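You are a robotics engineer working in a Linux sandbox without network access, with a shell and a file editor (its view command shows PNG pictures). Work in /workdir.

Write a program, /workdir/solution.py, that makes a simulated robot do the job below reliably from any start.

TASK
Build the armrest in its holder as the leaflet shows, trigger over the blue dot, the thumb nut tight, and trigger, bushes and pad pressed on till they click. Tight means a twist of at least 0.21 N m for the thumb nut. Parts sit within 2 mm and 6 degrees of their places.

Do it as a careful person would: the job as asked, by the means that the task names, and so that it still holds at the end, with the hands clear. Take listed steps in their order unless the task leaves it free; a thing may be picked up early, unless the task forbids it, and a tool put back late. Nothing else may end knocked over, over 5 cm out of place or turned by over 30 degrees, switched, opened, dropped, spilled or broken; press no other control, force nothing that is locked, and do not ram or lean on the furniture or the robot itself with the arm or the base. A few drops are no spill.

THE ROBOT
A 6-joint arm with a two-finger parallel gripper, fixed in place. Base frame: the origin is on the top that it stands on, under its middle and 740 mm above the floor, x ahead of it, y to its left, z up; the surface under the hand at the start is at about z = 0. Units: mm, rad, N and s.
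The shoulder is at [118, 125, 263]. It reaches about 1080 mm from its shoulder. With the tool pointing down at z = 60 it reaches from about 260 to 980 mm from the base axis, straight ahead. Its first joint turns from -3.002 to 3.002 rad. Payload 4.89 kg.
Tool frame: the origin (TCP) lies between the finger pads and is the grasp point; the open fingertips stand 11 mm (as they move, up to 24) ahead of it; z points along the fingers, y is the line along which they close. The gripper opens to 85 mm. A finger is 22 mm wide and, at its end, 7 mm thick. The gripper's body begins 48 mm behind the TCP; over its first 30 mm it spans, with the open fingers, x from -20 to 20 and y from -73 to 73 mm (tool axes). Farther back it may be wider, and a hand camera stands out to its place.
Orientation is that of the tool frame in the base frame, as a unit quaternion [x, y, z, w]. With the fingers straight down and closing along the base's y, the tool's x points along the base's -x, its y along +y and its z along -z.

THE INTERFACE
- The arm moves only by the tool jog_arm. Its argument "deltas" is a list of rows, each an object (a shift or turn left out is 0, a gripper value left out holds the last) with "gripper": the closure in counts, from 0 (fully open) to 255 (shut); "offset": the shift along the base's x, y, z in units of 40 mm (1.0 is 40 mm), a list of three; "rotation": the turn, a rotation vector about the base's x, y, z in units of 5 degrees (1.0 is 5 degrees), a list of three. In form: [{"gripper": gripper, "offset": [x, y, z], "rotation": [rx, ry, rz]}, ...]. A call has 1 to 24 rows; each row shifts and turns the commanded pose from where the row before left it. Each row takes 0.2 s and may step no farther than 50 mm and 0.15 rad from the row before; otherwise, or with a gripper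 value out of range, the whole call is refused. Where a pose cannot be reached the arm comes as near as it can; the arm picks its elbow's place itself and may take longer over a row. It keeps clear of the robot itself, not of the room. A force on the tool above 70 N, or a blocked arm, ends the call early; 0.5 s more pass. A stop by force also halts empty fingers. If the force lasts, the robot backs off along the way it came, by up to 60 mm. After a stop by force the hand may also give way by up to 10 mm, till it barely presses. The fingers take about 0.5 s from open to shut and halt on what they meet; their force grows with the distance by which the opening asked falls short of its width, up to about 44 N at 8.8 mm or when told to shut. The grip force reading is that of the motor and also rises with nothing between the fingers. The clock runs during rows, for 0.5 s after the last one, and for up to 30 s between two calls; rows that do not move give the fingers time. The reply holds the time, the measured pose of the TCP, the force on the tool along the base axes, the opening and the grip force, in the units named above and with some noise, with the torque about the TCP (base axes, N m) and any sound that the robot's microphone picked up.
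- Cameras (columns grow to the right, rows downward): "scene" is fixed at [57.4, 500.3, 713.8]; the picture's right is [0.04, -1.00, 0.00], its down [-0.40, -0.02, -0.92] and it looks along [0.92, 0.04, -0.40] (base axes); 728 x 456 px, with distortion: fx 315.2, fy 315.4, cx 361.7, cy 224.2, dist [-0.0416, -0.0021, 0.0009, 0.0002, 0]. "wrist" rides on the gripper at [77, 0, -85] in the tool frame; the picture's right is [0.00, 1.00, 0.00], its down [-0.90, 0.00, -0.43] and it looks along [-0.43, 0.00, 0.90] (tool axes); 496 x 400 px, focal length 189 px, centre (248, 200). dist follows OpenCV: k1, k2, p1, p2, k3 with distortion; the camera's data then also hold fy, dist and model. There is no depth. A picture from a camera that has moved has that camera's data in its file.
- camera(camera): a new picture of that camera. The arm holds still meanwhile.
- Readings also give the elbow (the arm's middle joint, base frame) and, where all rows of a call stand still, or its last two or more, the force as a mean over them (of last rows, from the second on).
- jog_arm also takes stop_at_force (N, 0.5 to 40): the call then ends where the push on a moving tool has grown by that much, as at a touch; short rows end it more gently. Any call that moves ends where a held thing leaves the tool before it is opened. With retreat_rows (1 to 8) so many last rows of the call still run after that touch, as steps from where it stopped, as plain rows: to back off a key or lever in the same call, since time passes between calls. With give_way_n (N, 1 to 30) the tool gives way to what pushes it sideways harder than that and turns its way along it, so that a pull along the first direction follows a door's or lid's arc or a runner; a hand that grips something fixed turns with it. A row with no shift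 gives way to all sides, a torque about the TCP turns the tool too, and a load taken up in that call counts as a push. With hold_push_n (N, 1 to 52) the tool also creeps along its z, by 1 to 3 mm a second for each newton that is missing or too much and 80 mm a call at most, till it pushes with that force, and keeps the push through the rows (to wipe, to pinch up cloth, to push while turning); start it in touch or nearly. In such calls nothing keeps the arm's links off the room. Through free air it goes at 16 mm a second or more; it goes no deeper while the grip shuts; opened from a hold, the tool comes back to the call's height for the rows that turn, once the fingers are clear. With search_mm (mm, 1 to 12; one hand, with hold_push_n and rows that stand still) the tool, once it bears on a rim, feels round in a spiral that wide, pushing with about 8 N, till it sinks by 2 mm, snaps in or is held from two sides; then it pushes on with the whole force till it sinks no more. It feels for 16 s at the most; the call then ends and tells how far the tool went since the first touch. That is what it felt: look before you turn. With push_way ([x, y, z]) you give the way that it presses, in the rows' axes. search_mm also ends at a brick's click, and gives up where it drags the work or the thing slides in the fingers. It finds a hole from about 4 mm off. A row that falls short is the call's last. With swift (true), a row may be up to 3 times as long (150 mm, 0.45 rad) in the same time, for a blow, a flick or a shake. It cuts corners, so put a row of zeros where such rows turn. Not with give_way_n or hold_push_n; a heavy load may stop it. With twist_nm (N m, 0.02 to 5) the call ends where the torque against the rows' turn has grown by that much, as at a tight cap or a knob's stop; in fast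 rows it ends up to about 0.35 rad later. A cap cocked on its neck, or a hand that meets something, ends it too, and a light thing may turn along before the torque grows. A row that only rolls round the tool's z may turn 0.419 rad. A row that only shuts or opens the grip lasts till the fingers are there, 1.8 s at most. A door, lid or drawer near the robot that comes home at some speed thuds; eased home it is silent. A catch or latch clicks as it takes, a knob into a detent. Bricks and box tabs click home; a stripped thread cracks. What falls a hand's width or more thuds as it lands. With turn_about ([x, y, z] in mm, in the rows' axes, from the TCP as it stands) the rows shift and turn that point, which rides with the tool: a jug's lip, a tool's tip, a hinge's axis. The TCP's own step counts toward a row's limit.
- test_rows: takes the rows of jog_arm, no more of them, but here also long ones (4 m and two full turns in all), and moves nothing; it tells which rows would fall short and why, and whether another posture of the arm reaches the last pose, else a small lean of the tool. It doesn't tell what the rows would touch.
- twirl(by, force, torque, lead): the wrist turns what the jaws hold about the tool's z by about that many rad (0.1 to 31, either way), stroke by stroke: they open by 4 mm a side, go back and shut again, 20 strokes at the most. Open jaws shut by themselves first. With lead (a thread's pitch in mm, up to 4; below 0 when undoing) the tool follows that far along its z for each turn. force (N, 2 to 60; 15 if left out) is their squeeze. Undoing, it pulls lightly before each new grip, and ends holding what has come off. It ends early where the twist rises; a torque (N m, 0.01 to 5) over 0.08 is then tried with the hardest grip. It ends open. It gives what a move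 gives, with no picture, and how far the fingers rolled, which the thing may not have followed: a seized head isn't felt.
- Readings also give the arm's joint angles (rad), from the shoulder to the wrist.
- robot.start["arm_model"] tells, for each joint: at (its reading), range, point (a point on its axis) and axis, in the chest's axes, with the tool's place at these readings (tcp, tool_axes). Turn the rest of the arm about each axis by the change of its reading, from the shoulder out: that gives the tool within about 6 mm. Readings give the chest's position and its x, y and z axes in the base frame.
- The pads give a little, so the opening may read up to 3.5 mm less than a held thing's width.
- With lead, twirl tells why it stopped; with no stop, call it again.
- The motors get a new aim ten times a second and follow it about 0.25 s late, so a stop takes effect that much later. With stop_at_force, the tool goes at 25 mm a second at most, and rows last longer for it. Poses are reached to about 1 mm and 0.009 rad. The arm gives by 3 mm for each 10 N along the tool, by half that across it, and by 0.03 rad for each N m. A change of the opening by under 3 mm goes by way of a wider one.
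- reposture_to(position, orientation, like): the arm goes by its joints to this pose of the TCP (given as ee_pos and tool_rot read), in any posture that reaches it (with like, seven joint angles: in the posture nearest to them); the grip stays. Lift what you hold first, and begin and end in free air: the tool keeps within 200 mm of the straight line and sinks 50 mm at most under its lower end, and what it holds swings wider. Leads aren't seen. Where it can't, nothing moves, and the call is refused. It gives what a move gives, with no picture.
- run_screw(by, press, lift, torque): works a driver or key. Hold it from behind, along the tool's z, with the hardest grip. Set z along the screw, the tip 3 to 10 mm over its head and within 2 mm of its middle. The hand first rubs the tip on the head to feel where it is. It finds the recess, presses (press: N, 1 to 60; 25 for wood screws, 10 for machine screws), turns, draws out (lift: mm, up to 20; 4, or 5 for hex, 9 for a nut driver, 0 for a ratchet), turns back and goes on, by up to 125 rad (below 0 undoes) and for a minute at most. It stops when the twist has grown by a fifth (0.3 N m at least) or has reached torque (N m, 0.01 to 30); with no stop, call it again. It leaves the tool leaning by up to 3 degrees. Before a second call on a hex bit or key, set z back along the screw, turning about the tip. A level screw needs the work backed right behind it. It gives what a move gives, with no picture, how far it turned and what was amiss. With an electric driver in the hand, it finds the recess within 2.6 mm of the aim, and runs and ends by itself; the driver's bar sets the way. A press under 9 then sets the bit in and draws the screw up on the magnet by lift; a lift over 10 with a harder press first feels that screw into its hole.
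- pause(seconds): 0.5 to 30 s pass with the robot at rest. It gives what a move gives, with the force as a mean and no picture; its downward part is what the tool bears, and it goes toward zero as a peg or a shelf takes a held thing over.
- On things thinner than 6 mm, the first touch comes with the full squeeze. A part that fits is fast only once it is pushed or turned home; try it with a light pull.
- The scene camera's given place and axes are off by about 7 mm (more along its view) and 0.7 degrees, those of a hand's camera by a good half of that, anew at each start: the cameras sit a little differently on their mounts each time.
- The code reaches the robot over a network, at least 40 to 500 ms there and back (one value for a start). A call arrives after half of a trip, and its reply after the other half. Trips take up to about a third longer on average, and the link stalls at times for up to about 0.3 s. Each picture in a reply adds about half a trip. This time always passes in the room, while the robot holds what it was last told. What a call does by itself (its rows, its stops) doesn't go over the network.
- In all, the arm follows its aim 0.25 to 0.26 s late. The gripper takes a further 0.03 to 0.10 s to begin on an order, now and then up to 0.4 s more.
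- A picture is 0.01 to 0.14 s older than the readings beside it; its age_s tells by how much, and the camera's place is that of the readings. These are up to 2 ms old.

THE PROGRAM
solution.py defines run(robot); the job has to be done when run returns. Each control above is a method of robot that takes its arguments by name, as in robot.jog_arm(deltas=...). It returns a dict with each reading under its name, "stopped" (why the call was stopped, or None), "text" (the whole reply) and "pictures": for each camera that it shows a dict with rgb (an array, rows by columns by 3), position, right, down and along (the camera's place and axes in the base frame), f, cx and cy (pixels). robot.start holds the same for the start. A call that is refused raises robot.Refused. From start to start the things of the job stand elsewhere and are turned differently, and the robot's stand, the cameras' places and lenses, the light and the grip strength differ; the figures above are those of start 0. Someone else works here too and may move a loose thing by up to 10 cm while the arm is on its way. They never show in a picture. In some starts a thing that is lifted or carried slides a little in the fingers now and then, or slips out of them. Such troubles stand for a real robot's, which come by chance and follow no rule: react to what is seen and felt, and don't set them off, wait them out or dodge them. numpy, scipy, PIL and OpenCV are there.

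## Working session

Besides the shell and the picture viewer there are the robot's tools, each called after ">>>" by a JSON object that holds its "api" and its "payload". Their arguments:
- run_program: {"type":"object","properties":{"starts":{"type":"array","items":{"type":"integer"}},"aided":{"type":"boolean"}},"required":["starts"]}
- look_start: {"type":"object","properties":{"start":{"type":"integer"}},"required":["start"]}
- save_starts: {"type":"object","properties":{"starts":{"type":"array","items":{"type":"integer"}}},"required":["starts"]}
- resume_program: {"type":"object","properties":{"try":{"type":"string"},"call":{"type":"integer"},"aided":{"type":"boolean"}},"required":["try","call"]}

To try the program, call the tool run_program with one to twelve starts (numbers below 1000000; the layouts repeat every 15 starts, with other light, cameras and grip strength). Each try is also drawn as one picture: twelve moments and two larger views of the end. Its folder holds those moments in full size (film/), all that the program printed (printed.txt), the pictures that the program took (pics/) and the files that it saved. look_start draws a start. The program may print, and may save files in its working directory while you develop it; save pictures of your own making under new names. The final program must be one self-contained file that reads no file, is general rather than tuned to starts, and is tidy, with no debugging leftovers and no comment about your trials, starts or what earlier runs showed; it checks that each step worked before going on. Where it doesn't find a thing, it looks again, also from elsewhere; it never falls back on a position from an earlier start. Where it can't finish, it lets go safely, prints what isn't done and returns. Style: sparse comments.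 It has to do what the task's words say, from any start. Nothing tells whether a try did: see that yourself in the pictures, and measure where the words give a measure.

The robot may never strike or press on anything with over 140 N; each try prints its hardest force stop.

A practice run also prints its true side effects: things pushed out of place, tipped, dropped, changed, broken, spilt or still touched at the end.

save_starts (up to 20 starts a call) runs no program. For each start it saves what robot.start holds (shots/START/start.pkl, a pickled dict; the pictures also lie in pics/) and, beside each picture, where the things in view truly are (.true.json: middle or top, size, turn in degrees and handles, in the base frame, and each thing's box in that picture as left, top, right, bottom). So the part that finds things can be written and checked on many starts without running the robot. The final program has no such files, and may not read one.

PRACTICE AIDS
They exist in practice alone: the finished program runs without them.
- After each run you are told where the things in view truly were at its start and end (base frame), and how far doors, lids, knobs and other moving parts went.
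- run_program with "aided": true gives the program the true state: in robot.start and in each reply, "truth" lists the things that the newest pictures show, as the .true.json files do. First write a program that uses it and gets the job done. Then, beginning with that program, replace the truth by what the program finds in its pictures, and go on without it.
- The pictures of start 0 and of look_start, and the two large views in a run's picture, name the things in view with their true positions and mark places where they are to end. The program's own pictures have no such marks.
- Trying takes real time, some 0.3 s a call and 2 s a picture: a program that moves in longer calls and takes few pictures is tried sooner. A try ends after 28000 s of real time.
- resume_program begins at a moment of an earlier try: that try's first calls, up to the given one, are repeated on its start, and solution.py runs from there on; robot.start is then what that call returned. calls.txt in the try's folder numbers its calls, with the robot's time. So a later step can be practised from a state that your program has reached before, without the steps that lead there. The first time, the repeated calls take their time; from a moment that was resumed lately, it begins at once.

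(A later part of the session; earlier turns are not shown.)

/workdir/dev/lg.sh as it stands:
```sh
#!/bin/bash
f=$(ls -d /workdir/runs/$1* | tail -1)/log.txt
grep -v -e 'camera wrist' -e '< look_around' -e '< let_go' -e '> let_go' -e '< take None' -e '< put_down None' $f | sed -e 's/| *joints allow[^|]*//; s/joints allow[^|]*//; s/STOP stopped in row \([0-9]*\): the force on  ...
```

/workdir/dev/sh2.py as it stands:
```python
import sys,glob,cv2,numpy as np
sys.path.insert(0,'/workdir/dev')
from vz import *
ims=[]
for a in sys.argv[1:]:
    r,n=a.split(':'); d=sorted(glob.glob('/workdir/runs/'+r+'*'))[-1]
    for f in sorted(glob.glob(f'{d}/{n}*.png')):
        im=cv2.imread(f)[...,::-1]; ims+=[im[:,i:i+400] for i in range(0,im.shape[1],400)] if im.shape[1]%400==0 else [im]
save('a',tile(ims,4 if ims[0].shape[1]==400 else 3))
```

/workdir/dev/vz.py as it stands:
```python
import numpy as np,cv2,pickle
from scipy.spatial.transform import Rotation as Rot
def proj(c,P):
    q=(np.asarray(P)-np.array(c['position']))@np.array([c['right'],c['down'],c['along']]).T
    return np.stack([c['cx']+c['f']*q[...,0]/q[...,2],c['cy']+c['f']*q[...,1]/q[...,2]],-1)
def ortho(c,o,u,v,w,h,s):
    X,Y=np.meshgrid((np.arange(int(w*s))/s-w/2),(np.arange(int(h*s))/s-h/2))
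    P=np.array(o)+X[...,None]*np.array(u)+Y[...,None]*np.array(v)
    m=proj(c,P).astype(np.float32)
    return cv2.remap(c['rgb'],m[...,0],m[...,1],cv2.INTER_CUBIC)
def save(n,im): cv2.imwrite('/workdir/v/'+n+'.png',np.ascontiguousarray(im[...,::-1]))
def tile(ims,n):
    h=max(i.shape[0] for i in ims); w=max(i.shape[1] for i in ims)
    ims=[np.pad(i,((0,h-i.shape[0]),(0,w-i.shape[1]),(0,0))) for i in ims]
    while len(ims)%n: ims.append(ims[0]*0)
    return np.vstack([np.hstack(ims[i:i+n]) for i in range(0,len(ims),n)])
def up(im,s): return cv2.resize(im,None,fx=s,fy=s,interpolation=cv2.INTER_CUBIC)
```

```bash
cd /workdir; python3 dev/sh2.py 029_start54:o337 029_start54:o341 029_start54:o346 029_start62:o439 026_start31:o442 029_start62:o376 027_start40:o573 027_start40:o870 029_start55:o341 029_start55:o406 029_start55:o440 029_start59:o347; dev/lg.sh 029_start54 170 | awk '/^#334 /{f=1} /^#360 /{f=0} f' | grep -v '< follow'; dev/lg.sh 029_start62 170 | awk '/^#436 /{f=1} /^#455 /{f=0} f' | grep -v '< follow'
```

```text
#334 2r d=[0,0,0] g255 -> t584.0 p[632,11.3,45.4] F[0.5,-0.4,0.9] w22.8 gf27.0 
> comes_free 25.00
#335 4r d=[0,0,25] g255 {'saf': 20} -> t585.6 p[631.5,11.3,70.6] F[-0.3,0.4,0.3] w22.8 gf27.0 
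< comes_free True 
> insert seat(washer,0)
#336 10r d=[178.3,48.4,144.6] g255 -> t588.2 p[809.9,60.3,214.8] F[-0.3,0.2,-0.2] w22.8 gf26.5 
< check_load View held [0.09,0,21.22] up[-23.4,0]- yaw180.0 nominal [0,0,22] up[0,0]- yaw180.0 support 0.33
#338 6r d=[-8.8,-0.6,-1.8] g255 -> t590.6 p[801.7,59.7,213.2] F[0.2,0.9,0.3] w22.8 gf26.8 
< check_load View held [-0.08,0,21.1] up[-23.5,0]- yaw180.0 nominal [0,0,22] up[0,0]- yaw180.0 support 0.37
#340 3r d=[-0.7,-0.7,-16.3] g255 -> t592.1 p[801.1,59.2,198] F[-0.5,-0.3,-0.9] w22.8 gf26.9 
< check_load View held [-1.92,0,18.98] up[1.6,0]- yaw180.0 nominal [0,0,22] up[0,0]- yaw180.0 support 0.49
< height 26.63 
#342 2r d=[0,0,12.4] g255 -> t593.6 p[801.1,59.4,210.1] F[0.5,-0.4,-0.8] w22.8 gf26.7 
#343 6r d=[7.8,-0.7,2.6] g255 -> t595.5 p[808.4,58.2,213] F[-0.6,-0.8,0.6] w22.8 gf26.6 
< check_load View held [-1.83,0,19.05] up[1.8,0]- yaw180.0 nominal [0,0,22] up[0,0]- yaw180.0 support 0.36
#345 3r d=[0.2,0.6,-16.2] g255 -> t597.2 p[808.5,58.5,196.5] F[-0.2,-0.2,-0.2] w22.8 gf26.8 
< check_load View held [-1.45,-0.01,18.91] up[-9.3,0]- yaw180.0 nominal [0,0,22] up[0,0]- yaw180.0 support 0.44
< height 22.86 
#347 2r d=[0,0,16.1] g255 -> t598.8 p[808.5,58.4,212.1] F[-0.9,0.1,0] w22.8 gf26.8 
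#348 2r d=[-3.4,1,0] g255 -> t599.8 p[805.5,59.8,212.3] F[0.6,0.1,0] w22.8 gf27.0 
< check_load View held [-1.43,0,18.93] up[-9.2,0]- yaw180.0 nominal [0,0,22] up[0,0]- yaw180.0 support 0.47
#350 3r d=[0.1,-0.7,-16.1] g255 -> t601.3 p[805.4,58.4,196.3] F[0,0.3,0] w22.8 gf27.2 
< check_load View held [-1.38,0,18.97] up[-9.3,0]- yaw180.0 nominal [0,0,22] up[0,0]- yaw180.0 support 0.37
#352 2r d=[0.5,0.2,-4.1] g255 -> t602.5 p[805.4,59,191.5] F[0.1,0.1,0.8] w22.8 gf26.4 
#353 1r d=[0.3,-0.2,0.4] g255 -> t603.3 p[805.7,59,192.7] F[-0.4,0.5,-0.6] w22.8 gf27.4 
#354 1r d=[0.1,-0.1,-0.2] g255 -> t604.1 p[805.7,59,192.5] F[-0.3,-0.7,0.4] w22.8 gf26.9 
> feel_in seat(washer,0) 3.00
< height 19.28 
#355 5r d=[0,0,-16.3] g255 {'saf': 4} -> t605.8 p[805.9,58.7,180.5] F[0,-0.4,0.1] w22.8 gf26.4 STOPF5| 
< height 7.28 
< height 7.28 
< feel_in True 
< insert None cpu2
#356 1r d=[0,0,0] g129 -> t606.8 p[805.9,58.6,180.3] F[0.3,1.1,-0.3] w42.0 
#357 3r d=[-5.5,-0.2,34.6] g129 -> t608.0 p[801.5,58.6,214.3] F[-0.7,0.2,-0.3] w42.0 
> sits <washer [809.59,59.17,161.96] up[0.3,-0.3]+ yaw0.7> seat(washer,0)
#358 1r d=[0,0,0] g0 -> t609.2 p[801.6,58.6,214.1] F[-0.4,0.4,0.2] w85.3 
#359 2r d=[42.5,0.2,-19.8] g0 -> t610.5 p[842.8,58.8,193.6] F[-0.3,0.2,0.1] w85.3 
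#361 22r d=[-61.9,16.9,0.7] g0 -> t615.8 p[781.5,75.8,195.5] F[-0.1,0.5,0.8] w85.3 
< sits True <washer [809.19,59.65,154.86] up[-0.3,-0.1]+ yaw-1.2> off[0,0,0.2] support 0.49
< try_step None cpu3
#363 1r d=[0,0,0] g0 -> t616.9 p[781.5,75.5,195] F[0.1,0.5,0.2] w85.3 
==== checkpoint thumb nut after call 363 cpu 71
> try_step seat(thumb nut,0)
> study <thumb nut [554.6,-23.43,11.8] yaw95.7>
#364 12r d=[-254.8,-82.8,-137.1] g0 -> t620.0 p[526.7,-7.7,57.6] F[0.1,-0.7,-0.2] w85.3 
#366 20r d=[61.5,-16,0.3] g0 -> t624.8 p[587.8,-23,58.3] F[-0.6,1.3,-0.1] w85.3 
< recognise True <thumb nut [555.16,-23.04,12.1] up[-2.1,-1.3]+ yaw84.6> support 0.72 cpu1
< study [2] cpu1
< plan_build Plan(c0.1 w28 pt[0,0,6] tcp[0,0,26] lean2/0 open46.0/46.0 goal[809.22,59.64,156.95] up[0.3,-0.1]+ yaw-15.0) 
> take <thumb nut [555.16,-23.04,12.1] up[-2.1,-1.3]+ yaw84.6> Plan(c0.1 w28 pt[0,0,6] tcp[0,0,26] lean2/0 open46.0/46.0 goal[809.22,59.64,156.95] up[0.3,-0.1]+ yaw-15.0)
#368 4r d=[-34.2,-1.7,14.8] g0 -> t627.0 p[554.1,-24.4,73] F[0.3,0.6,-0.3] w85.3 
#369 1r d=[0,0,0] g117 -> t628.6 p[554,-24.7,73.2] F[-0.7,-0.4,1.1] w46.5 
#371 2r d=[-0.2,0.1,-5.1] g117 -> t629.8 p[554.2,-24.4,68.4] F[-0.1,-0.9,0.1] w46.5 
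#372 6r d=[0.6,0.4,-28.3] g117 {'saf': 6} -> t631.6 p[554.4,-24,39.7] F[-0.1,0.6,0.4] w46.5 
#373 2r d=[0.4,0.1,-1.6] g117 -> t632.6 p[554.5,-23.8,38.6] F[0.4,-0.3,-0.4] w46.5 
#374 1r d=[0.2,-0.1,-0.3] g117 -> t633.4 p[554.5,-23.8,38.6] F[0.7,1.3,0.6] w46.5 
#375 1r d=[0.1,0,-0.2] g117 -> t634.2 p[555.2,-24.2,37.9] F[0,-0.4,-0.3] w46.5 
#376 1r d=[0,0,0] g255 -> t635.7 p[555.1,-24.2,38] F[-0.5,0.9,0.6] w28.1 gf26.8 
#377 2r d=[0,0,0] g255 -> t636.7 p[555.1,-24.2,38] F[0.4,-0.3,-0.1] w28.1 gf26.5 
> comes_free 25.00
#378 4r d=[0,0,25] g255 {'saf': 20} -> t638.3 p[555.6,-24.5,62.8] F[-0.4,-0.4,-0.4] w28.1 gf27.0 
< comes_free True 
> insert seat(thumb nut,0)
#379 12r d=[254.8,83.6,156.7] g255 -> t641.5 p[809.9,60.3,218.4] F[1,-0.8,-0.7] w28.1 gf27.2 
< check_load View held [0.38,0.01,25.78] up[-0.2,0]- yaw180.0 nominal [0,0,26] up[0,0]- yaw180.0 support 0.51
#381 3r d=[0.4,-0.6,-14.9] g255 -> t642.9 p[810.2,58.9,204.1] F[-0.8,-0.3,-0.5] w28.1 gf26.8 
< check_load View held [0.36,0.01,25.84] up[-0.3,0]- yaw180.0 nominal [0,0,26] up[0,0]- yaw180.0 support 0.55
#383 2r d=[0,0.9,-4.6] g255 -> t644.1 p[809.7,60.4,199.6] F[-0.4,0,0.3] w28.1 gf26.8 
#384 1r d=[0.2,-0.3,0] g255 -> t644.9 p[810.5,59.5,199.3] F[-0.1,0,0.7] w28.1 gf27.0 
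#385 1r d=[-0.1,0.1,0.1] g255 -> t645.7 p[810.5,59.8,200.3] F[0.7,0.2,-1.3] w28.1 gf26.8 
> feel_in seat(thumb nut,0) -0.00
< height 17.46 
#386 5r d=[0,0,-16.3] g255 {'saf': 4} -> t647.2 p[810.7,60,190.9] F[-0.5,0.3,0.6] w27.6 gf27.4 STOPF5| 
< height 8.06 
< height 8.06 
< feel_in True 
< insert None 
> tighten seat(thumb nut,0)
< height 8.06 
#387 twirl {'by': 18,'force': 15,'torque': 0.3,'lead': 1.25} -> t708.5 p[809.4,60.2,187.4] F[0,0.3,0.5] w42.0 | fingers rolled: 17.994 | strokes: 7
#388 twirl {'by': 18,'force': 15,'torque': 0.3,'lead': 1.25} -> t768.1 p[809,60.9,184.2] F[-0.2,0.3,-0.3] w42.0 | fingers rolled: 15.882 | strokes: 6
#389 twirl {'by': 18,'force': 15,'torque': 0.3,'lead': 1.25} -> t802.1 p[810,60.6,184.4] F[0,0.2,0] w41.0 STOP the twist at the wrist rose to the torque asked for | finge
#390 3r d=[0,0,35] g132 -> t803.4 p[809.9,60.6,219.7] F[0.2,-0.6,0.1] w41.0 
< tighten True 
> sits <thumb nut [809.84,60.51,165.04] up[0.1,-0.3]+ yaw-14.9> seat(thumb nut,0)
#391 1r d=[0,0,0] g0 -> t804.3 p[809.8,60.6,219.7] F[-0.3,-0.3,-0.4] w85.5 
#392 2r d=[33,-0.7,-16.6] g0 -> t805.5 p[842.9,59.6,204] F[0.9,0.5,-0.1] w85.5 
#394 20r d=[-61.5,16.8,-0.9] g0 -> t810.3 p[780.9,76.9,202.6] F[0.1,-0.5,0.3] w85.5 
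< sits True <thumb nut [808.86,60.4,156.78] up[-0.8,-0.3]+ yaw-3.2> off[-0.5,0.5,-0.2] support 0.73
< try_step None cpu2
#396 1r d=[0,0,0] g0 -> t811.3 p[781.1,76.8,202.1] F[1.2,-0.8,0.5] w85.5 
==== checkpoint pad bush after call 396 cpu 73
> try_step seat(pad bush,-50.0)
> study <pad bush [629.34,-193.01,-0.2] yaw96.0>
#397 21r d=[-123,-253.9,-153.3] g0 -> t816.3 p[657.4,-176,49.7] F[0.5,1,-0.5] w85.5 
#399 24r d=[-22.8,-31.8,-0.2] g0 -> t821.9 p[634.5,-210.3,48.8] F[1,0.5,-0.5] w85.5 
#400 1r d=[-4.6,-7.1,5.9] g0 -> t822.7 p[630,-216.7,54.4] F[-0.1,-0.1,-0.5] w85.5 
< recognise True <pad bush [629.43,-192.29,-0.2] yaw94.1> support 0.80
< study [2] cpu1
< plan_build Plan(c0.1 w30 pt[0,0,8] tcp[0,0,27.3] lean0/1 open48.0/48.0 goal[759.95,60.83,154.97] up[0.1,-0.9]+ yaw-16.4) 
> take <pad bush [629.43,-192.29,-0.2] yaw94.1> Plan(c0.1 w30 pt[0,0,8] tcp[0,0,27.3] lean0/1 open48.0/48.0 goal[759.95,60.83,154.97] up[0.1,-0.9]+ yaw-16.4) [2]
#402 14r d=[0.1,24.1,7.8] g0 -> t826.8 p[630.7,-192.3,62.6] F[-0.2,-0.8,1.2] w85.5 
#403 1r d=[0,0,0] g111 -> t827.8 p[630.7,-192.3,62.6] F[0.1,-0.6,-0.4] w48.1 
#405 2r d=[-0.6,-0.4,-5.4] g111 -> t829.1 p[629.6,-192.6,56.3] F[-0.3,0,0.6] w48.1 
#406 6r d=[0.5,-0.1,-27.1] g111 {'saf': 6} -> t831.0 p[631,-192.2,29.7] F[0,0.1,-0.4] w48.1 
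#407 2r d=[-0.9,-0.5,-2.5] g111 -> t832.0 p[629.8,-192.8,27.1] F[0.6,-0.2,0.8] w48.1 
#408 1r d=[0.2,0.1,0] g111 -> t832.7 p[629.8,-192.9,27.2] F[-0.4,-0.5,0.1] w48.1 
#409 1r d=[0.1,0.1,0] g111 -> t833.5 p[629.8,-192.9,27.1] F[0.4,0.5,0.4] w48.1 
#410 1r d=[0,0,0] g255 -> t835.0 p[629.7,-192.8,27.3] F[0.9,-0.4,0.7] w30.1 gf26.4 
#411 2r d=[0,0,0] g255 -> t836.0 p[629.7,-192.7,27.3] F[0.2,0.7,0.8] w30.1 gf26.8 
> comes_free 25.00
#412 4r d=[0,0,25] g255 {'saf': 20} -> t837.6 p[630.6,-192.3,52.2] F[0.7,0.1,0.1] w30.1 gf26.6 
< comes_free True 
> insert seat(pad bush,-50.0)
#413 14r d=[130,252.4,166.1] g255 -> t841.1 p[760.1,60.5,219.3] F[-0.9,-0.5,-0.5] w29.1 gf25.1 
< check_load View held [-0.12,0,27.25] up[0.1,0]- yaw180.0 nominal [0,0,27.34] up[0,0]- yaw180.0 support 0.64
#415 3r d=[0.8,1.1,-17.1] g255 -> t842.5 p[760.7,60.4,201.4] F[-0.4,0.6,-0.5] w29.1 gf24.9 
< check_load View held [-0.15,0,27.25] up[0.2,0]- yaw180.0 nominal [0,0,27.34] up[0,0]- yaw180.0 support 0.64
#417 2r d=[0.2,1.3,-3.3] g255 -> t843.8 p[760.6,62.3,197.4] F[-0.6,0.4,0.4] w29.1 gf25.0 
#418 1r d=[0.2,-0.3,0.4] g255 -> t844.6 p[761.6,61.7,198.4] F[-0.3,0.1,-0.3] w29.1 gf25.2 
#419 1r d=[-0.2,0,-0.1] g255 -> t845.4 p[761.6,61.7,198.3] F[-0.3,-0.4,-0.8] w29.1 gf25.1 
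> feel_in seat(pad bush,-50.0) -0.00
< height 16.17 
#420 5r d=[0,0,-18.2] g255 {'saf': 4} -> t846.7 p[760.7,62.1,191.5] F[-0.5,0.5,0.3] w29.1 gf25.6 STOPF4| 
< height 9.37 
< height 9.37 
< height 9.37 
#421 2r d=[0,0,0] g255 {'hold_push_n': 20,'search_mm': 3,'push_way': [0,0,-1]} -> t848.9 p[760.5,62.2,182.3] F[-1.1,-0.5,2] w29.1 gf25.2 STOP stopped in row 2: it sank an
< height 0.17 
< feel_in True 
< insert None 
> press_home seat(pad bush,-50.0)
#422 5r d=[0,0,0] g255 {'hold_push_n': 20,'push_way': [0,0,-1]} -> t850.5 p[760.5,62.2,182] F[-6.5,0.4,21.1] w29.1 gf24.9 
#423 3r d=[-0.8,0,5.8] g255 -> t851.6 p[760.1,62.1,182] F[-1.2,-0.3,7.6] w29.1 gf25.4 
#424 3r d=[0,0,2.6] g255 -> t852.9 p[760.4,62.1,182.1] F[0.1,0.2,4.1] w29.1 gf25.0 
#425 3r d=[0,0,1.2] g255 -> t854.0 p[759.8,62.6,182] F[1.1,0.8,-0.5] w29.1 gf25.3 
#426 1r d=[0,0,0] g111 -> t855.0 p[759.4,61.4,182] F[-1.7,-0.2,-0.8] w48.5 
#427 3r d=[0,-0.2,35] g111 -> t856.2 p[759.4,61.7,217.4] F[0.1,-1.3,0.1] w48.5 
< press_home True 
> sits <pad bush [759.34,63.04,154.72] up[-0.2,-0.3]+ yaw-17.2> seat(pad bush,-50.0)
#428 1r d=[0,0,0] g0 -> t857.4 p[759.4,61.8,217.3] F[-0.2,-0.4,-0.6] w85.2 
#429 3r d=[29.8,-16.1,-13.5] g0 -> t858.8 p[789.3,45.4,204.1] F[1.5,0.3,-0.2] w85.2 
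#431 16r d=[-31.4,-29,-15.9] g0 -> t862.8 p[757.9,16.5,187.4] F[0.1,0.6,-0.1] w85.2 
< sits True <pad bush [760.02,62.54,154.9] up[-0.3,0.7]+ yaw-3.0> off[-0.1,0.2,0.1] support 0.79
< try_step None cpu2
#433 1r d=[0,0,0] g0 -> t863.9 p[757.7,16.5,187.3] F[0.1,-0.7,0.4] w85.2 
==== checkpoint pad bush after call 433 cpu 75
> try_step seat(pad bush,50.0)
> study <pad bush [566.02,272.5,0.71] up[-1.9,5.2]+ yaw22.5>
#434 15r d=[-207.5,228.3,-137.6] g0 -> t867.9 p[550.9,245.4,51.2] F[-0.3,0,0.4] w85.2 
#436 20r d=[43.6,43.7,-1.5] g0 -> t872.6 p[593.9,288.4,47.9] F[-0.4,0.1,-0.2] w85.2 
< recognise False <pad bush [566.02,272.5,0.71] up[-1.9,5.2]+ yaw22.5> support 0.04 cpu2
> lose <pad bush [566.02,272.5,0.71] up[-1.9,5.2]+ yaw22.5> [565.8,273.2,8.7]
< lose None 
! study SETBACK the pad bush is not where it was
! try_step SETBACK the pad bush is not where it was
> recover 
< recover None 
> try_step seat(pad bush,50.0)
> seek pad bush
#438 3r d=[0,0,100.8] g0 -> t876.3 p[593.7,288.6,149.6] F[-0.8,0.1,-0.4] w85.2 
#439 2r d=[-49.4,-28.5,0.5] g0 -> t877.5 p[544.2,259.7,149.4] F[0,0.7,-0.3] w85.2 
#441 12r d=[77.1,58.8,-15] g0 -> t880.6 p[621.3,319.1,134.9] F[0.2,0.6,0.1] w85.2 
#443 15r d=[-101.1,41.2,-19.2] g0 -> t884.4 p[520.5,360.1,116.1] F[0,-0.3,0] w85.2 
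#445 7r d=[-56.1,-104.6,-67.3] g0 -> t887.5 p[464.6,256.5,48.7] F[0.3,-0.2,-0.3] w85.2 
#447 20r d=[60.4,15.2,0.1] g0 -> t892.4 p[524.8,270.5,48.3] F[-0.2,-0.6,-0.3] w85.2 
< recognise True <pad bush [496.37,255.71,-0.2] yaw93.6> support 0.79
< seek <pad bush [496.37,255.71,-0.2] yaw93.6> cpu2
> study <pad bush [496.37,255.71,-0.2] yaw93.6>
#449 1r d=[0.3,1.1,0.5] g0 -> t893.8 p[525.9,271.6,49.2] F[0,0.2,0] w85.2 
#451 20r d=[-61.4,-16.2,-0.4] g0 -> t898.6 p[463.9,255.6,47.9] F[0.2,-1,0.6] w85.2 
< recognise True <pad bush [496.32,255.78,-0.2] yaw96.4> support 0.83
< study [2] cpu1
< plan_build Plan(c0.0 w30 pt[0,0,8] tcp[0,0,27.3] lean0/1 open48.0/48.0 goal[859.99,58.69,154.94] up[-0.1,-0.7]+ yaw-2.2) 
> take <pad bush [496.32,255.78,-0.2] yaw96.4> Plan(c0.0 w30 pt[0,0,8] tcp[0,0,27.3] lean0/1 open48.0/48.0 goal[859.99,58.69,154.94] up[-0.1,-0.7]+ yaw-2.2) [2]
#453 21r d=[33.1,-0.1,14.3] g0 -> t904.1 p[497.5,255.8,62.4] F[-0.2,0.4,0.4] w85.2 
#454 1r d=[0,0,0] g111 -> t905.0 p[497.3,255.9,62.8] F[0.4,0.3,0.9] w48.5 
#456 2r d=[-0.3,-0.4,-5.7] g111 -> t906.2 p[496.6,255.2,57.5] F[-0.2,-0.4,0.1] w48.5 
#457 6r d=[0.4,0.3,-28.4] g111 {'saf': 6} -> t908.0 p[497.2,255.3,28.7] F[0.3,0.6,0.8] w48.5 
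#458 2r d=[-0.2,0.2,-1.6] g111 -> t909.0 p[497,255.3,27.9] F[0,0,-0.2] w48.5 
#459 1r d=[0,0.1,-0.4] g111 -> t909.8 p[496.9,255.2,26.5] F[-0.3,0,0.2] w48.5 
#460 1r d=[0,0.1,0.2] g111 -> t910.6 p[496.8,255.3,26.5] F[0.5,0.2,0.6] w48.5 
#461 1r d=[0,0,0] g255 -> t911.6 p[497,255.2,26.9] F[0.3,-0.7,-0.2] w28.6 gf27.0 
#462 2r d=[0,0,0] g255 -> t912.6 p[497,255.2,26.9] F[-0.1,-0.7,0.5] w28.6 gf26.4 
> comes_free 25.00
#463 4r d=[0,0,25] g255 {'saf': 20} -> t914.2 p[496.5,255.8,51.7] F[-0.2,0.2,-0.3] w28.6 gf27.1 
< comes_free True 
> insert seat(pad bush,50.0)
#464 16r d=[363.9,-197.7,166] g255 -> t918.8 p[860.9,58.7,217.8] F[-0.4,-0.3,0.2] w28.6 gf26.4 
< check_load View held [-0.54,0.01,26.53] up[0.7,0]- yaw180.0 nominal [0,0,27.34] up[0,0]- yaw180.0 support 0.70
#466 3r d=[-1,-0.5,-16.3] g255 -> t921.0 p[859.6,57.9,202.2] F[-0.5,0.3,0.3] w28.6 gf26.5 
< check_load View held [-0.64,-0.02,24.26] up[1.4,0]- yaw180.0 nominal [0,0,27.34] up[0,0]- yaw180.0 support 0.75
#468 2r d=[0.7,0.4,-6.9] g255 -> t922.2 p[860,58.9,195] F[-0.3,-0.1,-0.2] w28.6 gf27.0 
#469 1r d=[0.1,-0.3,0.1] g255 -> t923.0 p[859.7,57.7,195.1] F[0,-0.3,0.4] w28.6 gf26.7 
#470 1r d=[0.2,0.2,0.1] g255 -> t923.8 p[859.7,57.8,194.9] F[0,0.8,-0.4] w28.6 gf26.7 
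> feel_in seat(pad bush,50.0) -0.00
< height 15.61 
#471 5r d=[0,0,-17.6] g255 {'saf': 4} -> t925.4 p[861.2,57.5,178.4] F[1.3,-1.6,2] w28.6 gf26.8 | heard: snap
< height -0.89 
< height -0.89 
< feel_in True 
< insert None 
> press_home seat(pad bush,50.0)
#472 5r d=[0,0,0] g255 {'hold_push_n': 20,'push_way': [0,0,-1]} -> t927.0 p[862.5,57.6,177] F[2.3,-0.4,20.1] w28.6 gf26.6 | heard: pop
#473 3r d=[0.3,0,5.1] g255 -> t928.2 p[862.2,57.9,177.3] F[1.1,-0.4,10.9] w28.6 gf26.9 
#474 3r d=[0,0,3.7] g255 -> t929.5 p[861.8,58.1,177.6] F[1.5,-1.2,4.9] w28.6 gf26.7 
#475 3r d=[0,0,1.6] g255 -> t930.7 p[861.4,57.6,178.2] F[1.5,-0.3,3.4] w28.6 gf26.4 
#476 1r d=[0,0,0] g111 -> t931.7 p[860.9,57.6,176.9] F[0.8,-0.2,0.3] w47.9 
#477 3r d=[0.6,-0.4,35] g111 -> t932.9 p[860.7,57.4,211.8] F[-0.2,0.7,0.8] w48.3 
< press_home True 
> sits <pad bush [860.95,58.13,153.92] up[-0.3,-0.5]+ yaw-2.1> seat(pad bush,50.0)
#478 1r d=[0,0,0] g0 -> t933.9 p[860.8,57.3,212] F[-1,0.7,-1.1] w85.2 
#479 2r d=[32,1.2,-8] g0 -> t935.0 p[893.7,58.5,204.2] F[-0.2,-0.1,0.2] w85.2 
#481 20r d=[-61.5,16.2,-0.2] g0 -> t939.8 p[831.4,74.3,203.5] F[-0.1,0.1,-0.4] w85.2 
< sits True <pad bush [860.12,59.61,155.12] up[-0.9,0.2]+ yaw-1.6> off[-0.1,0.4,0.1] support 0.80
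< try_step None cpu3
#483 1r d=[0,0,0] g0 -> t940.9 p[831.5,74.8,203.4] F[-0.2,1.2,-0.1] w85.2 
==== checkpoint arm pad after call 483 cpu 80
> try_step seat(arm pad,0)
> study <arm pad [1034.41,149.26,0] yaw13.9>
#484 11r d=[152.4,76.7,-113.8] g0 -> t943.9 p[984.8,152.6,89.6] F[-0.1,0,-0.1] w85.2 
#486 24r d=[36.3,4.4,14.4] g0 -> t949.5 p[1020.4,155.9,104.2] F[-0.1,-0.2,-0.8] w85.2 
#487 4r d=[0,0,0] g0 -> t950.9 p[1020.8,155.6,105.1] F[0.3,0.7,0.9] w85.2 
< recognise True <arm pad [1034.04,149.2,0] yaw-166.1> support 0.73 cpu1
< study [2] cpu1
< plan_build Plan(c2.1 w56 pt[0,0,14] tcp[-2.7,0,24.2] lean15/15 open74.0/74.0 goal[810.17,60.86,155.3] up[0,-0.7]+ yaw-1.7) 
> take <arm pad [1034.04,149.2,0] yaw-166.1> Plan(c2.1 w56 pt[0,0,14] tcp[-2.7,0,24.2] lean15/15 open74.0/74.0 goal[810.17,60.86,155.3] up[0,-0.7]+ yaw-1.7) [2]
#489 6r d=[2.4,-9.6,-47] g0 -> t953.8 p[1022.9,146.6,56.9] F[-0.6,0.4,-0.8] w85.2 
#490 1r d=[0,0,0] g33 -> t954.8 p[1022.9,146.2,57.2] F[0.1,0.8,-0.2] w74.5 
#492 2r d=[1.6,0.2,-3.9] g33 -> t956.0 p[1023.9,146.3,52.8] F[-0.8,0.6,-0.1] w74.5 
#493 6r d=[7.6,1.9,-26.5] g33 {'saf': 6} -> t957.8 p[1031.9,147.9,26.9] F[-0.1,-0.1,0.4] w74.5 
#494 2r d=[0.1,0.4,-2.6] g33 -> t958.8 p[1032.4,149,24.9] F[-0.2,0.3,-0.4] w74.5 
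#495 1r d=[-0.2,-0.4,-0.3] g33 -> t959.6 p[1031.8,147.9,23.3] F[0.1,0.1,0.3] w74.5 
#496 1r d=[0.1,0.1,0.4] g33 -> t960.4 p[1032.7,148.6,24.9] F[0,0.7,0.1] w74.5 
#497 1r d=[0,0,0] g255 -> t961.9 p[1033.2,148.5,25.1] F[0.1,-0.4,3] w55.8 gf26.4 
#498 2r d=[0,0,0] g255 -> t962.9 p[1033.1,148.4,25] F[-2.6,-1.8,2.1] w55.8 gf26.6 
> comes_free 25.00
#499 4r d=[0,0,25] g255 {'saf': 20} -> t964.5 p[1032.2,148.9,49.2] F[0.1,0.1,-2.1] w55.8 gf26.7 
< comes_free True 
> insert seat(arm pad,0)
#500 13r d=[-223.4,-88.6,171.6] g255 -> t967.9 p[808.2,60.6,221.2] F[-0.2,-0.2,-1] w55.8 gf26.5 
< check_load View held [4.41,0.09,24.3] up[-15,0]- yaw-179.9 nominal [3.62,0,24.12] up[-14.8,0]- yaw180.0 support 0.79
#502 3r d=[0.5,-0.4,-16.6] g255 -> t969.4 p[809.3,58.9,204.7] F[-0.4,-0.3,-1.6] w55.8 gf26.5 
< check_load View held [4.33,0.13,24.26] up[-15,0]- yaw-179.9 nominal [3.62,0,24.12] up[-14.8,0]- yaw180.0 support 0.80
#504 2r d=[-0.7,1.3,-4.1] g255 -> t970.6 p[808.5,60.6,200.9] F[0.7,-0.1,-1] w55.8 gf27.2 
#505 1r d=[0.1,-0.2,-0.2] g255 -> t971.4 p[808.6,60.4,200.3] F[0.3,0.2,-0.6] w55.8 gf26.8 
#506 1r d=[0,-0.1,0.1] g255 -> t972.2 p[808.7,60.4,200.3] F[0.8,0.2,-2.1] w55.8 gf26.5 
> feel_in seat(arm pad,0) -0.00
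< height 20.43 
#507 6r d=[0,0,-22.4] g255 {'saf': 4} -> t973.5 p[808.5,60.6,194.3] F[0.1,-1.1,-1.5] w55.8 gf26.5 STOPF3| 
< height 14.43 
< height 14.43 
< height 14.43 
#508 2r d=[0,0,0] g255 {'hold_push_n': 25,'search_mm': 3,'push_way': [0,0,-1]} -> t976.5 p[808.2,60.5,180.1] F[-0.4,0.1,0.7] w55.8 gf27.4 STOP stopped in row 2: it sank a
< height 0.22 
< feel_in True 
< insert None 
> press_home seat(arm pad,0)
#509 5r d=[0,0,0] g255 {'hold_push_n': 25,'push_way': [0,0,-1]} -> t978.1 p[809.3,60.6,179.8] F[-3.1,-0.1,22.8] w55.8 gf26.6 
#510 3r d=[-0.6,0,6.1] g255 -> t979.2 p[808.7,60.1,179.8] F[-1.4,0.8,13] w55.8 gf26.3 
#511 3r d=[0,0,4.4] g255 -> t980.4 p[808.5,60.3,180] F[0.4,0.4,5.4] w55.8 gf26.2 
#512 3r d=[0,0,1.6] g255 -> t981.6 p[808.2,60.1,180] F[2.2,0.4,2.7] w55.8 gf26.7 
#513 1r d=[0,0,0] g33 -> t983.5 p[808.2,60.2,179.7] F[0.7,-0.2,-0.6] w74.2 
#514 3r d=[-9.7,0.2,33.6] g33 -> t984.7 p[797.4,60.2,212.4] F[0.4,-1.3,-0.2] w74.2 
< press_home True 
> sits <arm pad [810.08,60.42,155.47] up[-0.8,0.2]+ yaw-1.3> seat(arm pad,0)
#515 1r d=[0,0,0] g0 -> t985.7 p[797.5,60.2,212.4] F[-0.5,0,0.5] w85.0 
#516 2r d=[19.3,0.2,48.1] g0 -> t986.8 p[818.3,59.7,260.2] F[-0.2,0.5,-0.3] w85.0 
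#518 20r d=[-12.7,3.7,0.3] g0 -> t991.6 p[805,64.3,260.3] F[0.1,-0.4,0.1] w85.0 
< sits True <arm pad [810.11,61.24,154.7] up[-0.1,-2.1]+ yaw-1.3> off[-0.1,0,-0.6] support 0.85
< try_step None cpu2
> recover 
< recover None 
#520 1r d=[0,0,39.7] g0 -> t992.7 p[804.3,65.4,300.9] F[-0.2,0.1,0.2] w85.0 
#436 11r d=[173.1,113.2,145.5] g255 -> t896.5 p[808.2,159.6,216.3] F[0.5,0.1,0.2] w24.2 gf33.7 
< check_load View held [0.1,-0.01,22.05] up[-0.1,0]- yaw180.0 nominal [0,0,22] up[0,0]- yaw180.0 support 0.49
#438 3r d=[2.7,0.3,-16.9] g255 -> t898.5 p[810.7,160.1,200.1] F[0.4,-0.2,-1.1] w24.2 gf33.7 
< check_load View held [-1.55,0,21.73] up[21.3,0]- yaw-180.0 nominal [0,0,22] up[0,0]- yaw180.0 support 0.42
< height 23.94 
#440 2r d=[0,0,15.1] g255 -> t900.4 p[811.1,160.3,214.3] F[-0.3,0.6,-0.1] w24.2 gf33.4 
#441 5r d=[6.1,-0.2,-0.2] g255 -> t902.3 p[817.7,159.9,214.4] F[0.2,-0.5,0.5] w24.2 gf33.8 
< check_load View held [-1.67,0,21.66] up[21.3,0]- yaw-180.0 nominal [0,0,22] up[0,0]- yaw180.0 support 0.43
#443 3r d=[-0.7,-0.1,-16.3] g255 -> t904.3 p[817.3,160.7,197.5] F[-0.5,-0.2,-1.1] w24.2 gf33.8 
< check_load View held [-1.75,0.02,21.63] up[21.2,0]- yaw-180.0 nominal [0,0,22] up[0,0]- yaw180.0 support 0.46
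#445 2r d=[-0.4,-0.9,-3.4] g255 -> t906.2 p[816.6,159.3,193.9] F[-0.1,-0.3,-1.1] w24.2 gf34.1 
#446 1r d=[0.2,0.3,0.1] g255 -> t907.2 p[816.8,159.3,194.9] F[0.2,-0.1,0.4] w24.2 gf33.5 
#447 1r d=[0,0.2,-0.3] g255 -> t908.2 p[816.6,159.4,194.8] F[0.4,0.5,-0.1] w24.2 gf33.9 
> feel_in seat(washer,0) 3.00
< height 19.68 
#448 5r d=[0,0,-16.7] g255 {'saf': 4} -> t909.7 p[817.2,159.6,190.2] F[0.8,-0.6,0.4] w24.2 gf33.5 STOPF4| 
< height 15.07 
< height 15.07 
< height 15.07 
#449 2r d=[0,0,0] g255 {'hold_push_n': 8,'search_mm': 3,'push_way': [0,0,-1]} -> t927.8 p[815.5,159.3,181.3] F[3.8,0.6,7.9] w24.2 gf33.4 | the tool went since the first t
< height 6.13 
< feel_in True 
< insert None cpu1
#450 3r d=[0,0,2.5] g255 -> t929.2 p[814.9,159.5,181.5] F[2.5,-0.5,2.7] w24.2 gf33.7 
#451 3r d=[0.3,0,0.8] g255 -> t930.6 p[814.9,158.8,181.3] F[0.3,0.1,2.4] w24.2 gf33.6 
#452 3r d=[0,0,0.9] g255 -> t932.0 p[814.3,159,181.6] F[0.3,0.5,-0.2] w24.2 gf34.0 
#453 1r d=[0,0,0] g129 -> t933.2 p[814.4,159,181.6] F[-0.6,-0.2,-0.8] w41.6 
#454 3r d=[12.8,0,32.6] g129 -> t934.6 p[826.9,159.6,215] F[-0.9,0.1,0.9] w41.6 
> sits <washer [808.5,158.4,160.77] up[-0.3,0]+ yaw-0.1> seat(washer,0)
```

View /workdir/v/a.png

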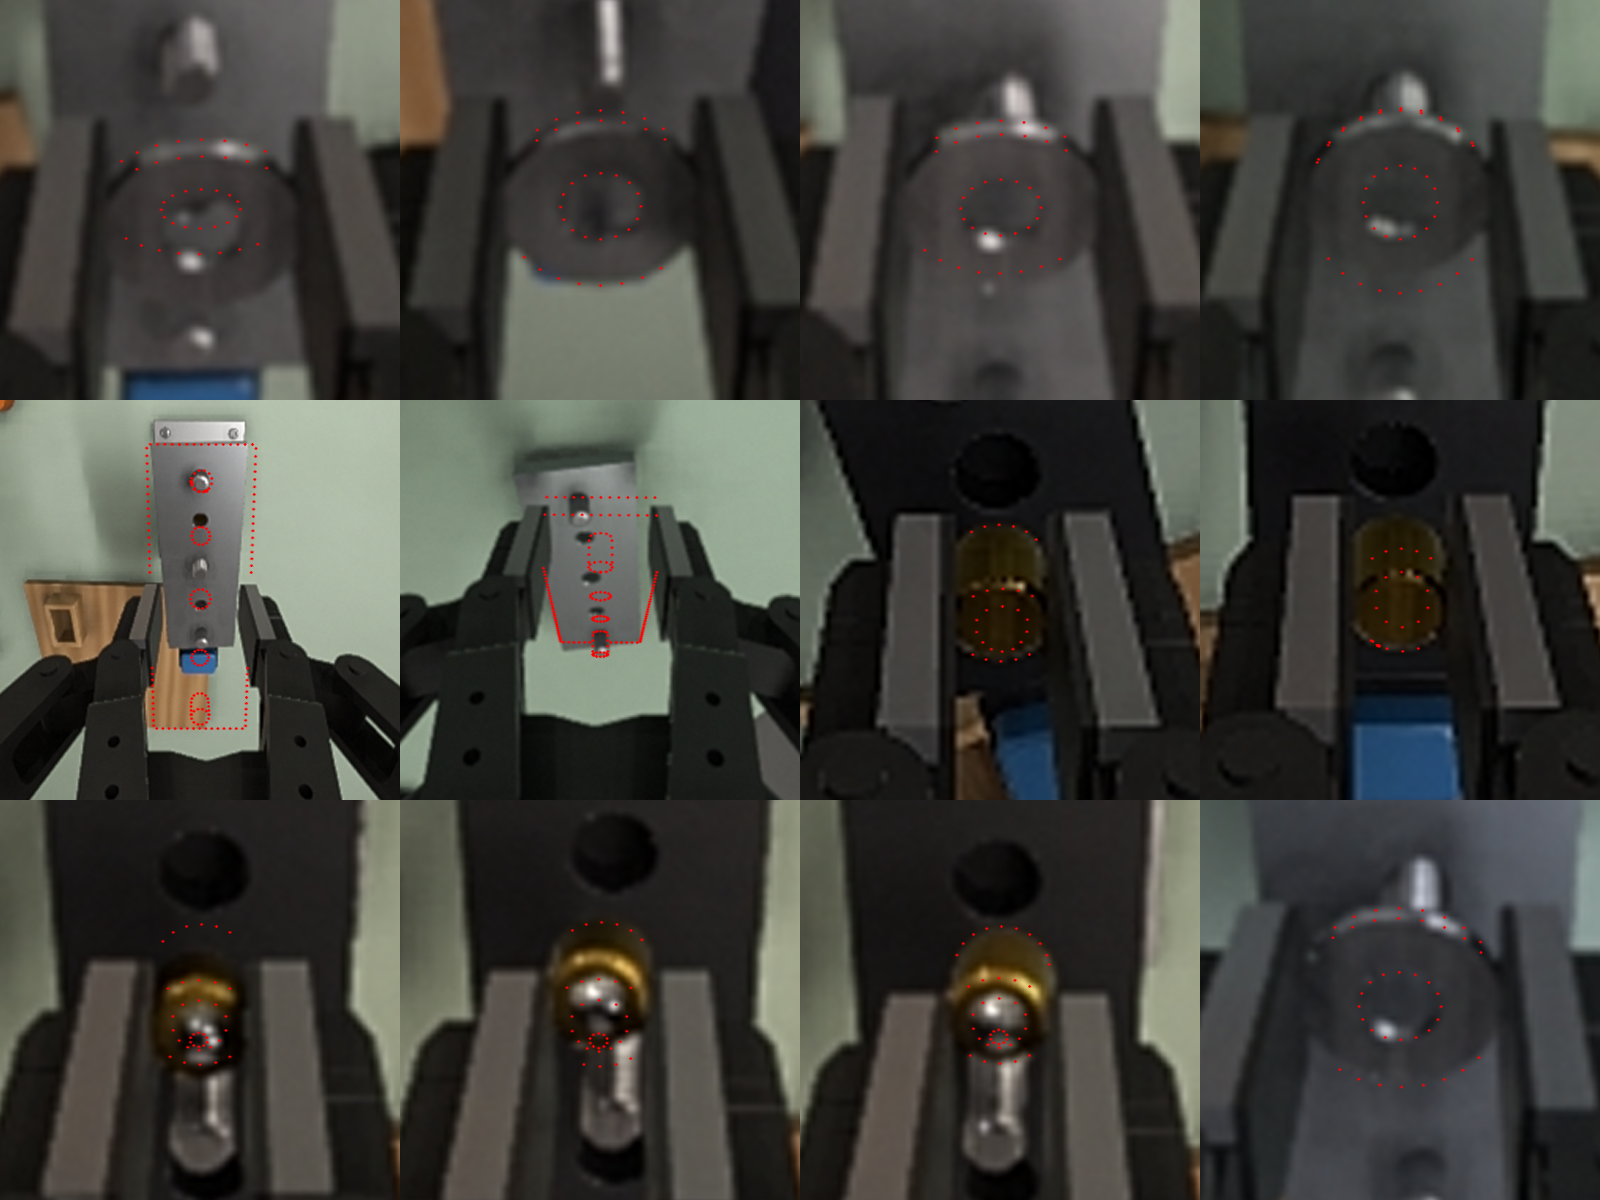

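```bash
cd /workdir; dev/lg.sh 029_start60 200 | grep -A22 '^walls' | cut -c1-120; dev/lg.sh 029_start60 200 | awk '/checkpoint column/{f=1} f' | grep -v -e '^#' -e '< height' -e '< follow' -e 'comes_free' -e '< study' -e '< lose' -e 'recover' -e '< plan_aside Plan' -e '< plan_build Plan'| cut -c1-175 | head -70
```

```text
walls [[ -1. -0. -0. 1495.]
[ 0. 1. 0. 371.]] lens [-2.06 3.52 6.66]
<parts board [599.47,38.17,0.01] yaw-175.8>
<sleeve board [1047.97,109.22,0] yaw-174.9>
<leaflet [787.68,-229.3,0] yaw180.0>
<carton [1250.09,-230.07,0] yaw-175.8>
<grease tin [369.33,-230.99,0] yaw6.9>
<arm pad [911.76,195.57,10.05] up[-9.6,0.6]+ yaw-75.0>
<sleeve [1121.98,52.45,12] yaw111.9>
<holder [810.21,160.39,0] yaw-0.0>
<swivel plate [722.74,-73.82,10.82] up[1.8,-22.9]+ yaw-175.2>
<column [901.46,-74.65,0.15] up[0.3,-1.1]+ yaw26.9>
<glide ring [504.06,111.67,23.8] yaw7.3>
<pad bush [498.26,-83.39,11.8] yaw1.4>
<pad bush [687.21,221.58,-0.2] yaw-14.2>
<thumb nut [727.76,221.54,13.91] up[31.1,-48.1]- yaw-59.4>
<trigger [602.7,165.2,-0.3] yaw89.6>
<ball plunger [736.74,157.43,5.83] up[-57.2,-4.1]- yaw-92.9>
<ball plunger [723.28,31.57,11.7] yaw-58.4>
<washer [688.88,49.04,23.8] yaw-3.3>
< survey [4] cpu46
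< find_dot None True <holder [810.21,160.39,0] yaw-0.0>
#55 1r d=[0,0,0] g0 -> t127.9 p[704.9,141.4,45.3] F[0.2,-0.5,-0.3] w85.3 
==== checkpoint column after call 55 cpu 47
> try_step seat(column,0)
> clear_site 
> set_aside <thumb nut [727.76,221.54,13.91] up[31.1,-48.1]- yaw-59.4>
> study <thumb nut [727.76,221.54,13.91] up[31.1,-48.1]- yaw-59.4>
< recognise True <thumb nut [727.69,221.52,13.91] up[31,-48.2]+ yaw123.1> support 0.78
> take <thumb nut [727.69,221.52,13.91] up[31,-48.2]+ yaw123.1> Plan(c7.2 w28 pt[0,0,6] tcp[16.7,0,22] lean30/60 open46.0/46.0 goal[550,314,0.3] yaw60.0) [2]
> put_down [550,314,0.3] yaw60.0
< check_load View held [-10.41,-0.03,25.46] up[49.7,0]- yaw-180.0 nominal [-10.7,0,25.5] up[49.6,0]- yaw180.0 support 0.71
< set_aside True cpu2
> set_aside <arm pad [911.76,195.57,10.05] up[-9.6,0.6]+ yaw-75.0>
> study <arm pad [911.76,195.57,10.05] up[-9.6,0.6]+ yaw-75.0>
< recognise True <arm pad [912.04,195.29,9.93] up[-10.6,0.4]+ yaw105.0> support 0.90 cpu1
> take <arm pad [912.04,195.29,9.93] up[-10.6,0.4]+ yaw105.0> Plan(c1.8 w56 pt[0,0,14] tcp[0,0,30.6] lean11/0 open74.0/74.0 goal[700,404,0.5] yaw0.0) [2]
> put_down [700,404,0.5] yaw0.0
< check_load View held [-0.22,-0.04,30.55] up[-0.2,0]- yaw-179.9 nominal [0,0,30.6] up[0,0]- yaw180.0 support 0.78
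< set_aside True cpu2
< plan_aside None cpu3
< plan_aside None cpu3
> set_aside <swivel plate [724.59,-72.3,12.14] up[6.4,-20.8]+ yaw-172.5>
> study <swivel plate [724.59,-72.3,12.14] up[6.4,-20.8]+ yaw-172.5>
< recognise True <swivel plate [722.34,-75.68,9.1] up[1.9,-23.6]+ yaw-175.6> support 0.74 cpu2
< plan_aside None cpu3
> clear_way <swivel plate [722.34,-75.68,9.1] up[1.9,-23.6]+ yaw-175.6> [722.6,-79.3,17.2] function 0
< plan_aside None cpu3
< plan_aside None cpu3
< clear_way False cpu6
> push <swivel plate [722.34,-75.68,9.1] up[1.9,-23.6]+ yaw-175.6> None
< push False 
> clear_way <swivel plate [722.34,-75.68,9.1] up[1.9,-23.6]+ yaw-175.6> [722.6,-79.3,17.2] function 0
< clear_way False 
> push <swivel plate [722.34,-75.68,9.1] up[1.9,-23.6]+ yaw-175.6> [[802.9,-79.34,28.97] up[0,0]- yaw180,[751.9,-79.34,28.97] up[0,0]- yaw180]
< push True 
< set_aside True cpu11
< plan_aside None cpu3
< plan_aside None cpu2
> set_aside <swivel plate [697.1,-75.36,9.1] up[1.9,-23.6]+ yaw-175.6>
> study <swivel plate [697.1,-75.36,9.1] up[1.9,-23.6]+ yaw-175.6>
< recognise True <swivel plate [676.75,-93.92,-0.2] yaw4.1> support 0.76 cpu1
< plan_aside None cpu3
> clear_way <swivel plate [676.75,-93.92,-0.2] yaw4.1> [676.8,-93.9,8.7] function 0
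< plan_aside None cpu3
< plan_aside None cpu2
< clear_way False cpu5
> push <swivel plate [676.75,-93.92,-0.2] yaw4.1> None
< push False 
> clear_way <swivel plate [676.75,-93.92,-0.2] yaw4.1> [676.8,-93.9,8.7] function 0
< clear_way False 
> push <swivel plate [676.75,-93.92,-0.2] yaw4.1> [[596.34,-93.92,28.17] up[0,0]- yaw90,[662.34,-93.92,28.17] up[0,0]- yaw90]
< push True 
< set_aside True cpu9
< clear_site None cpu41
> study <column [901.14,-74.61,0.71] up[-0.7,0.2]+ yaw25.2>
< recognise True <column [901.17,-74.54,0] yaw25.7> support 0.58 cpu1
> take <column [901.17,-74.54,0] yaw25.7> Plan(c0.2 w21 pt[0,0,105] tcp[0,0,113.9] lean0/0 open39.0/39.0 goal[810.21,160.39,8] yaw-0.0) [2]
> insert seat(column,0)
< check_load View held [-0.55,-0.1,113.64] up[-0.1,0]- yaw179.8 nominal [0,0,113.9] up[0,0]- yaw180.0 support 0.51
< check_load View held [-0.62,-0.2,113.68] up[-0.1,0.1]- yaw179.7 nominal [0,0,113.9] up[0,0]- yaw180.0 support 0.62
> feel_in seat(column,0) 0.00
< feel_in True 
< insert None 
> sits <column [810.46,161.01,8.46] up[-0.2,-0.5]+ yaw-1.0> seat(column,0)
< sits True <column [809.53,160.3,8.77] up[0.3,0.1]+ yaw-0.7> off[-0.4,0,0.8] support 0.60
< try_step None cpu43
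==== checkpoint sleeve after call 157 cpu 91
> try_step seat(sleeve,0)
> clear_site 
< clear_site None cpu4
> study <sleeve [1121.98,52.45,12] yaw111.9>
< recognise True <sleeve [1121.51,52.33,12] yaw111.6> support 0.79 cpu1
```

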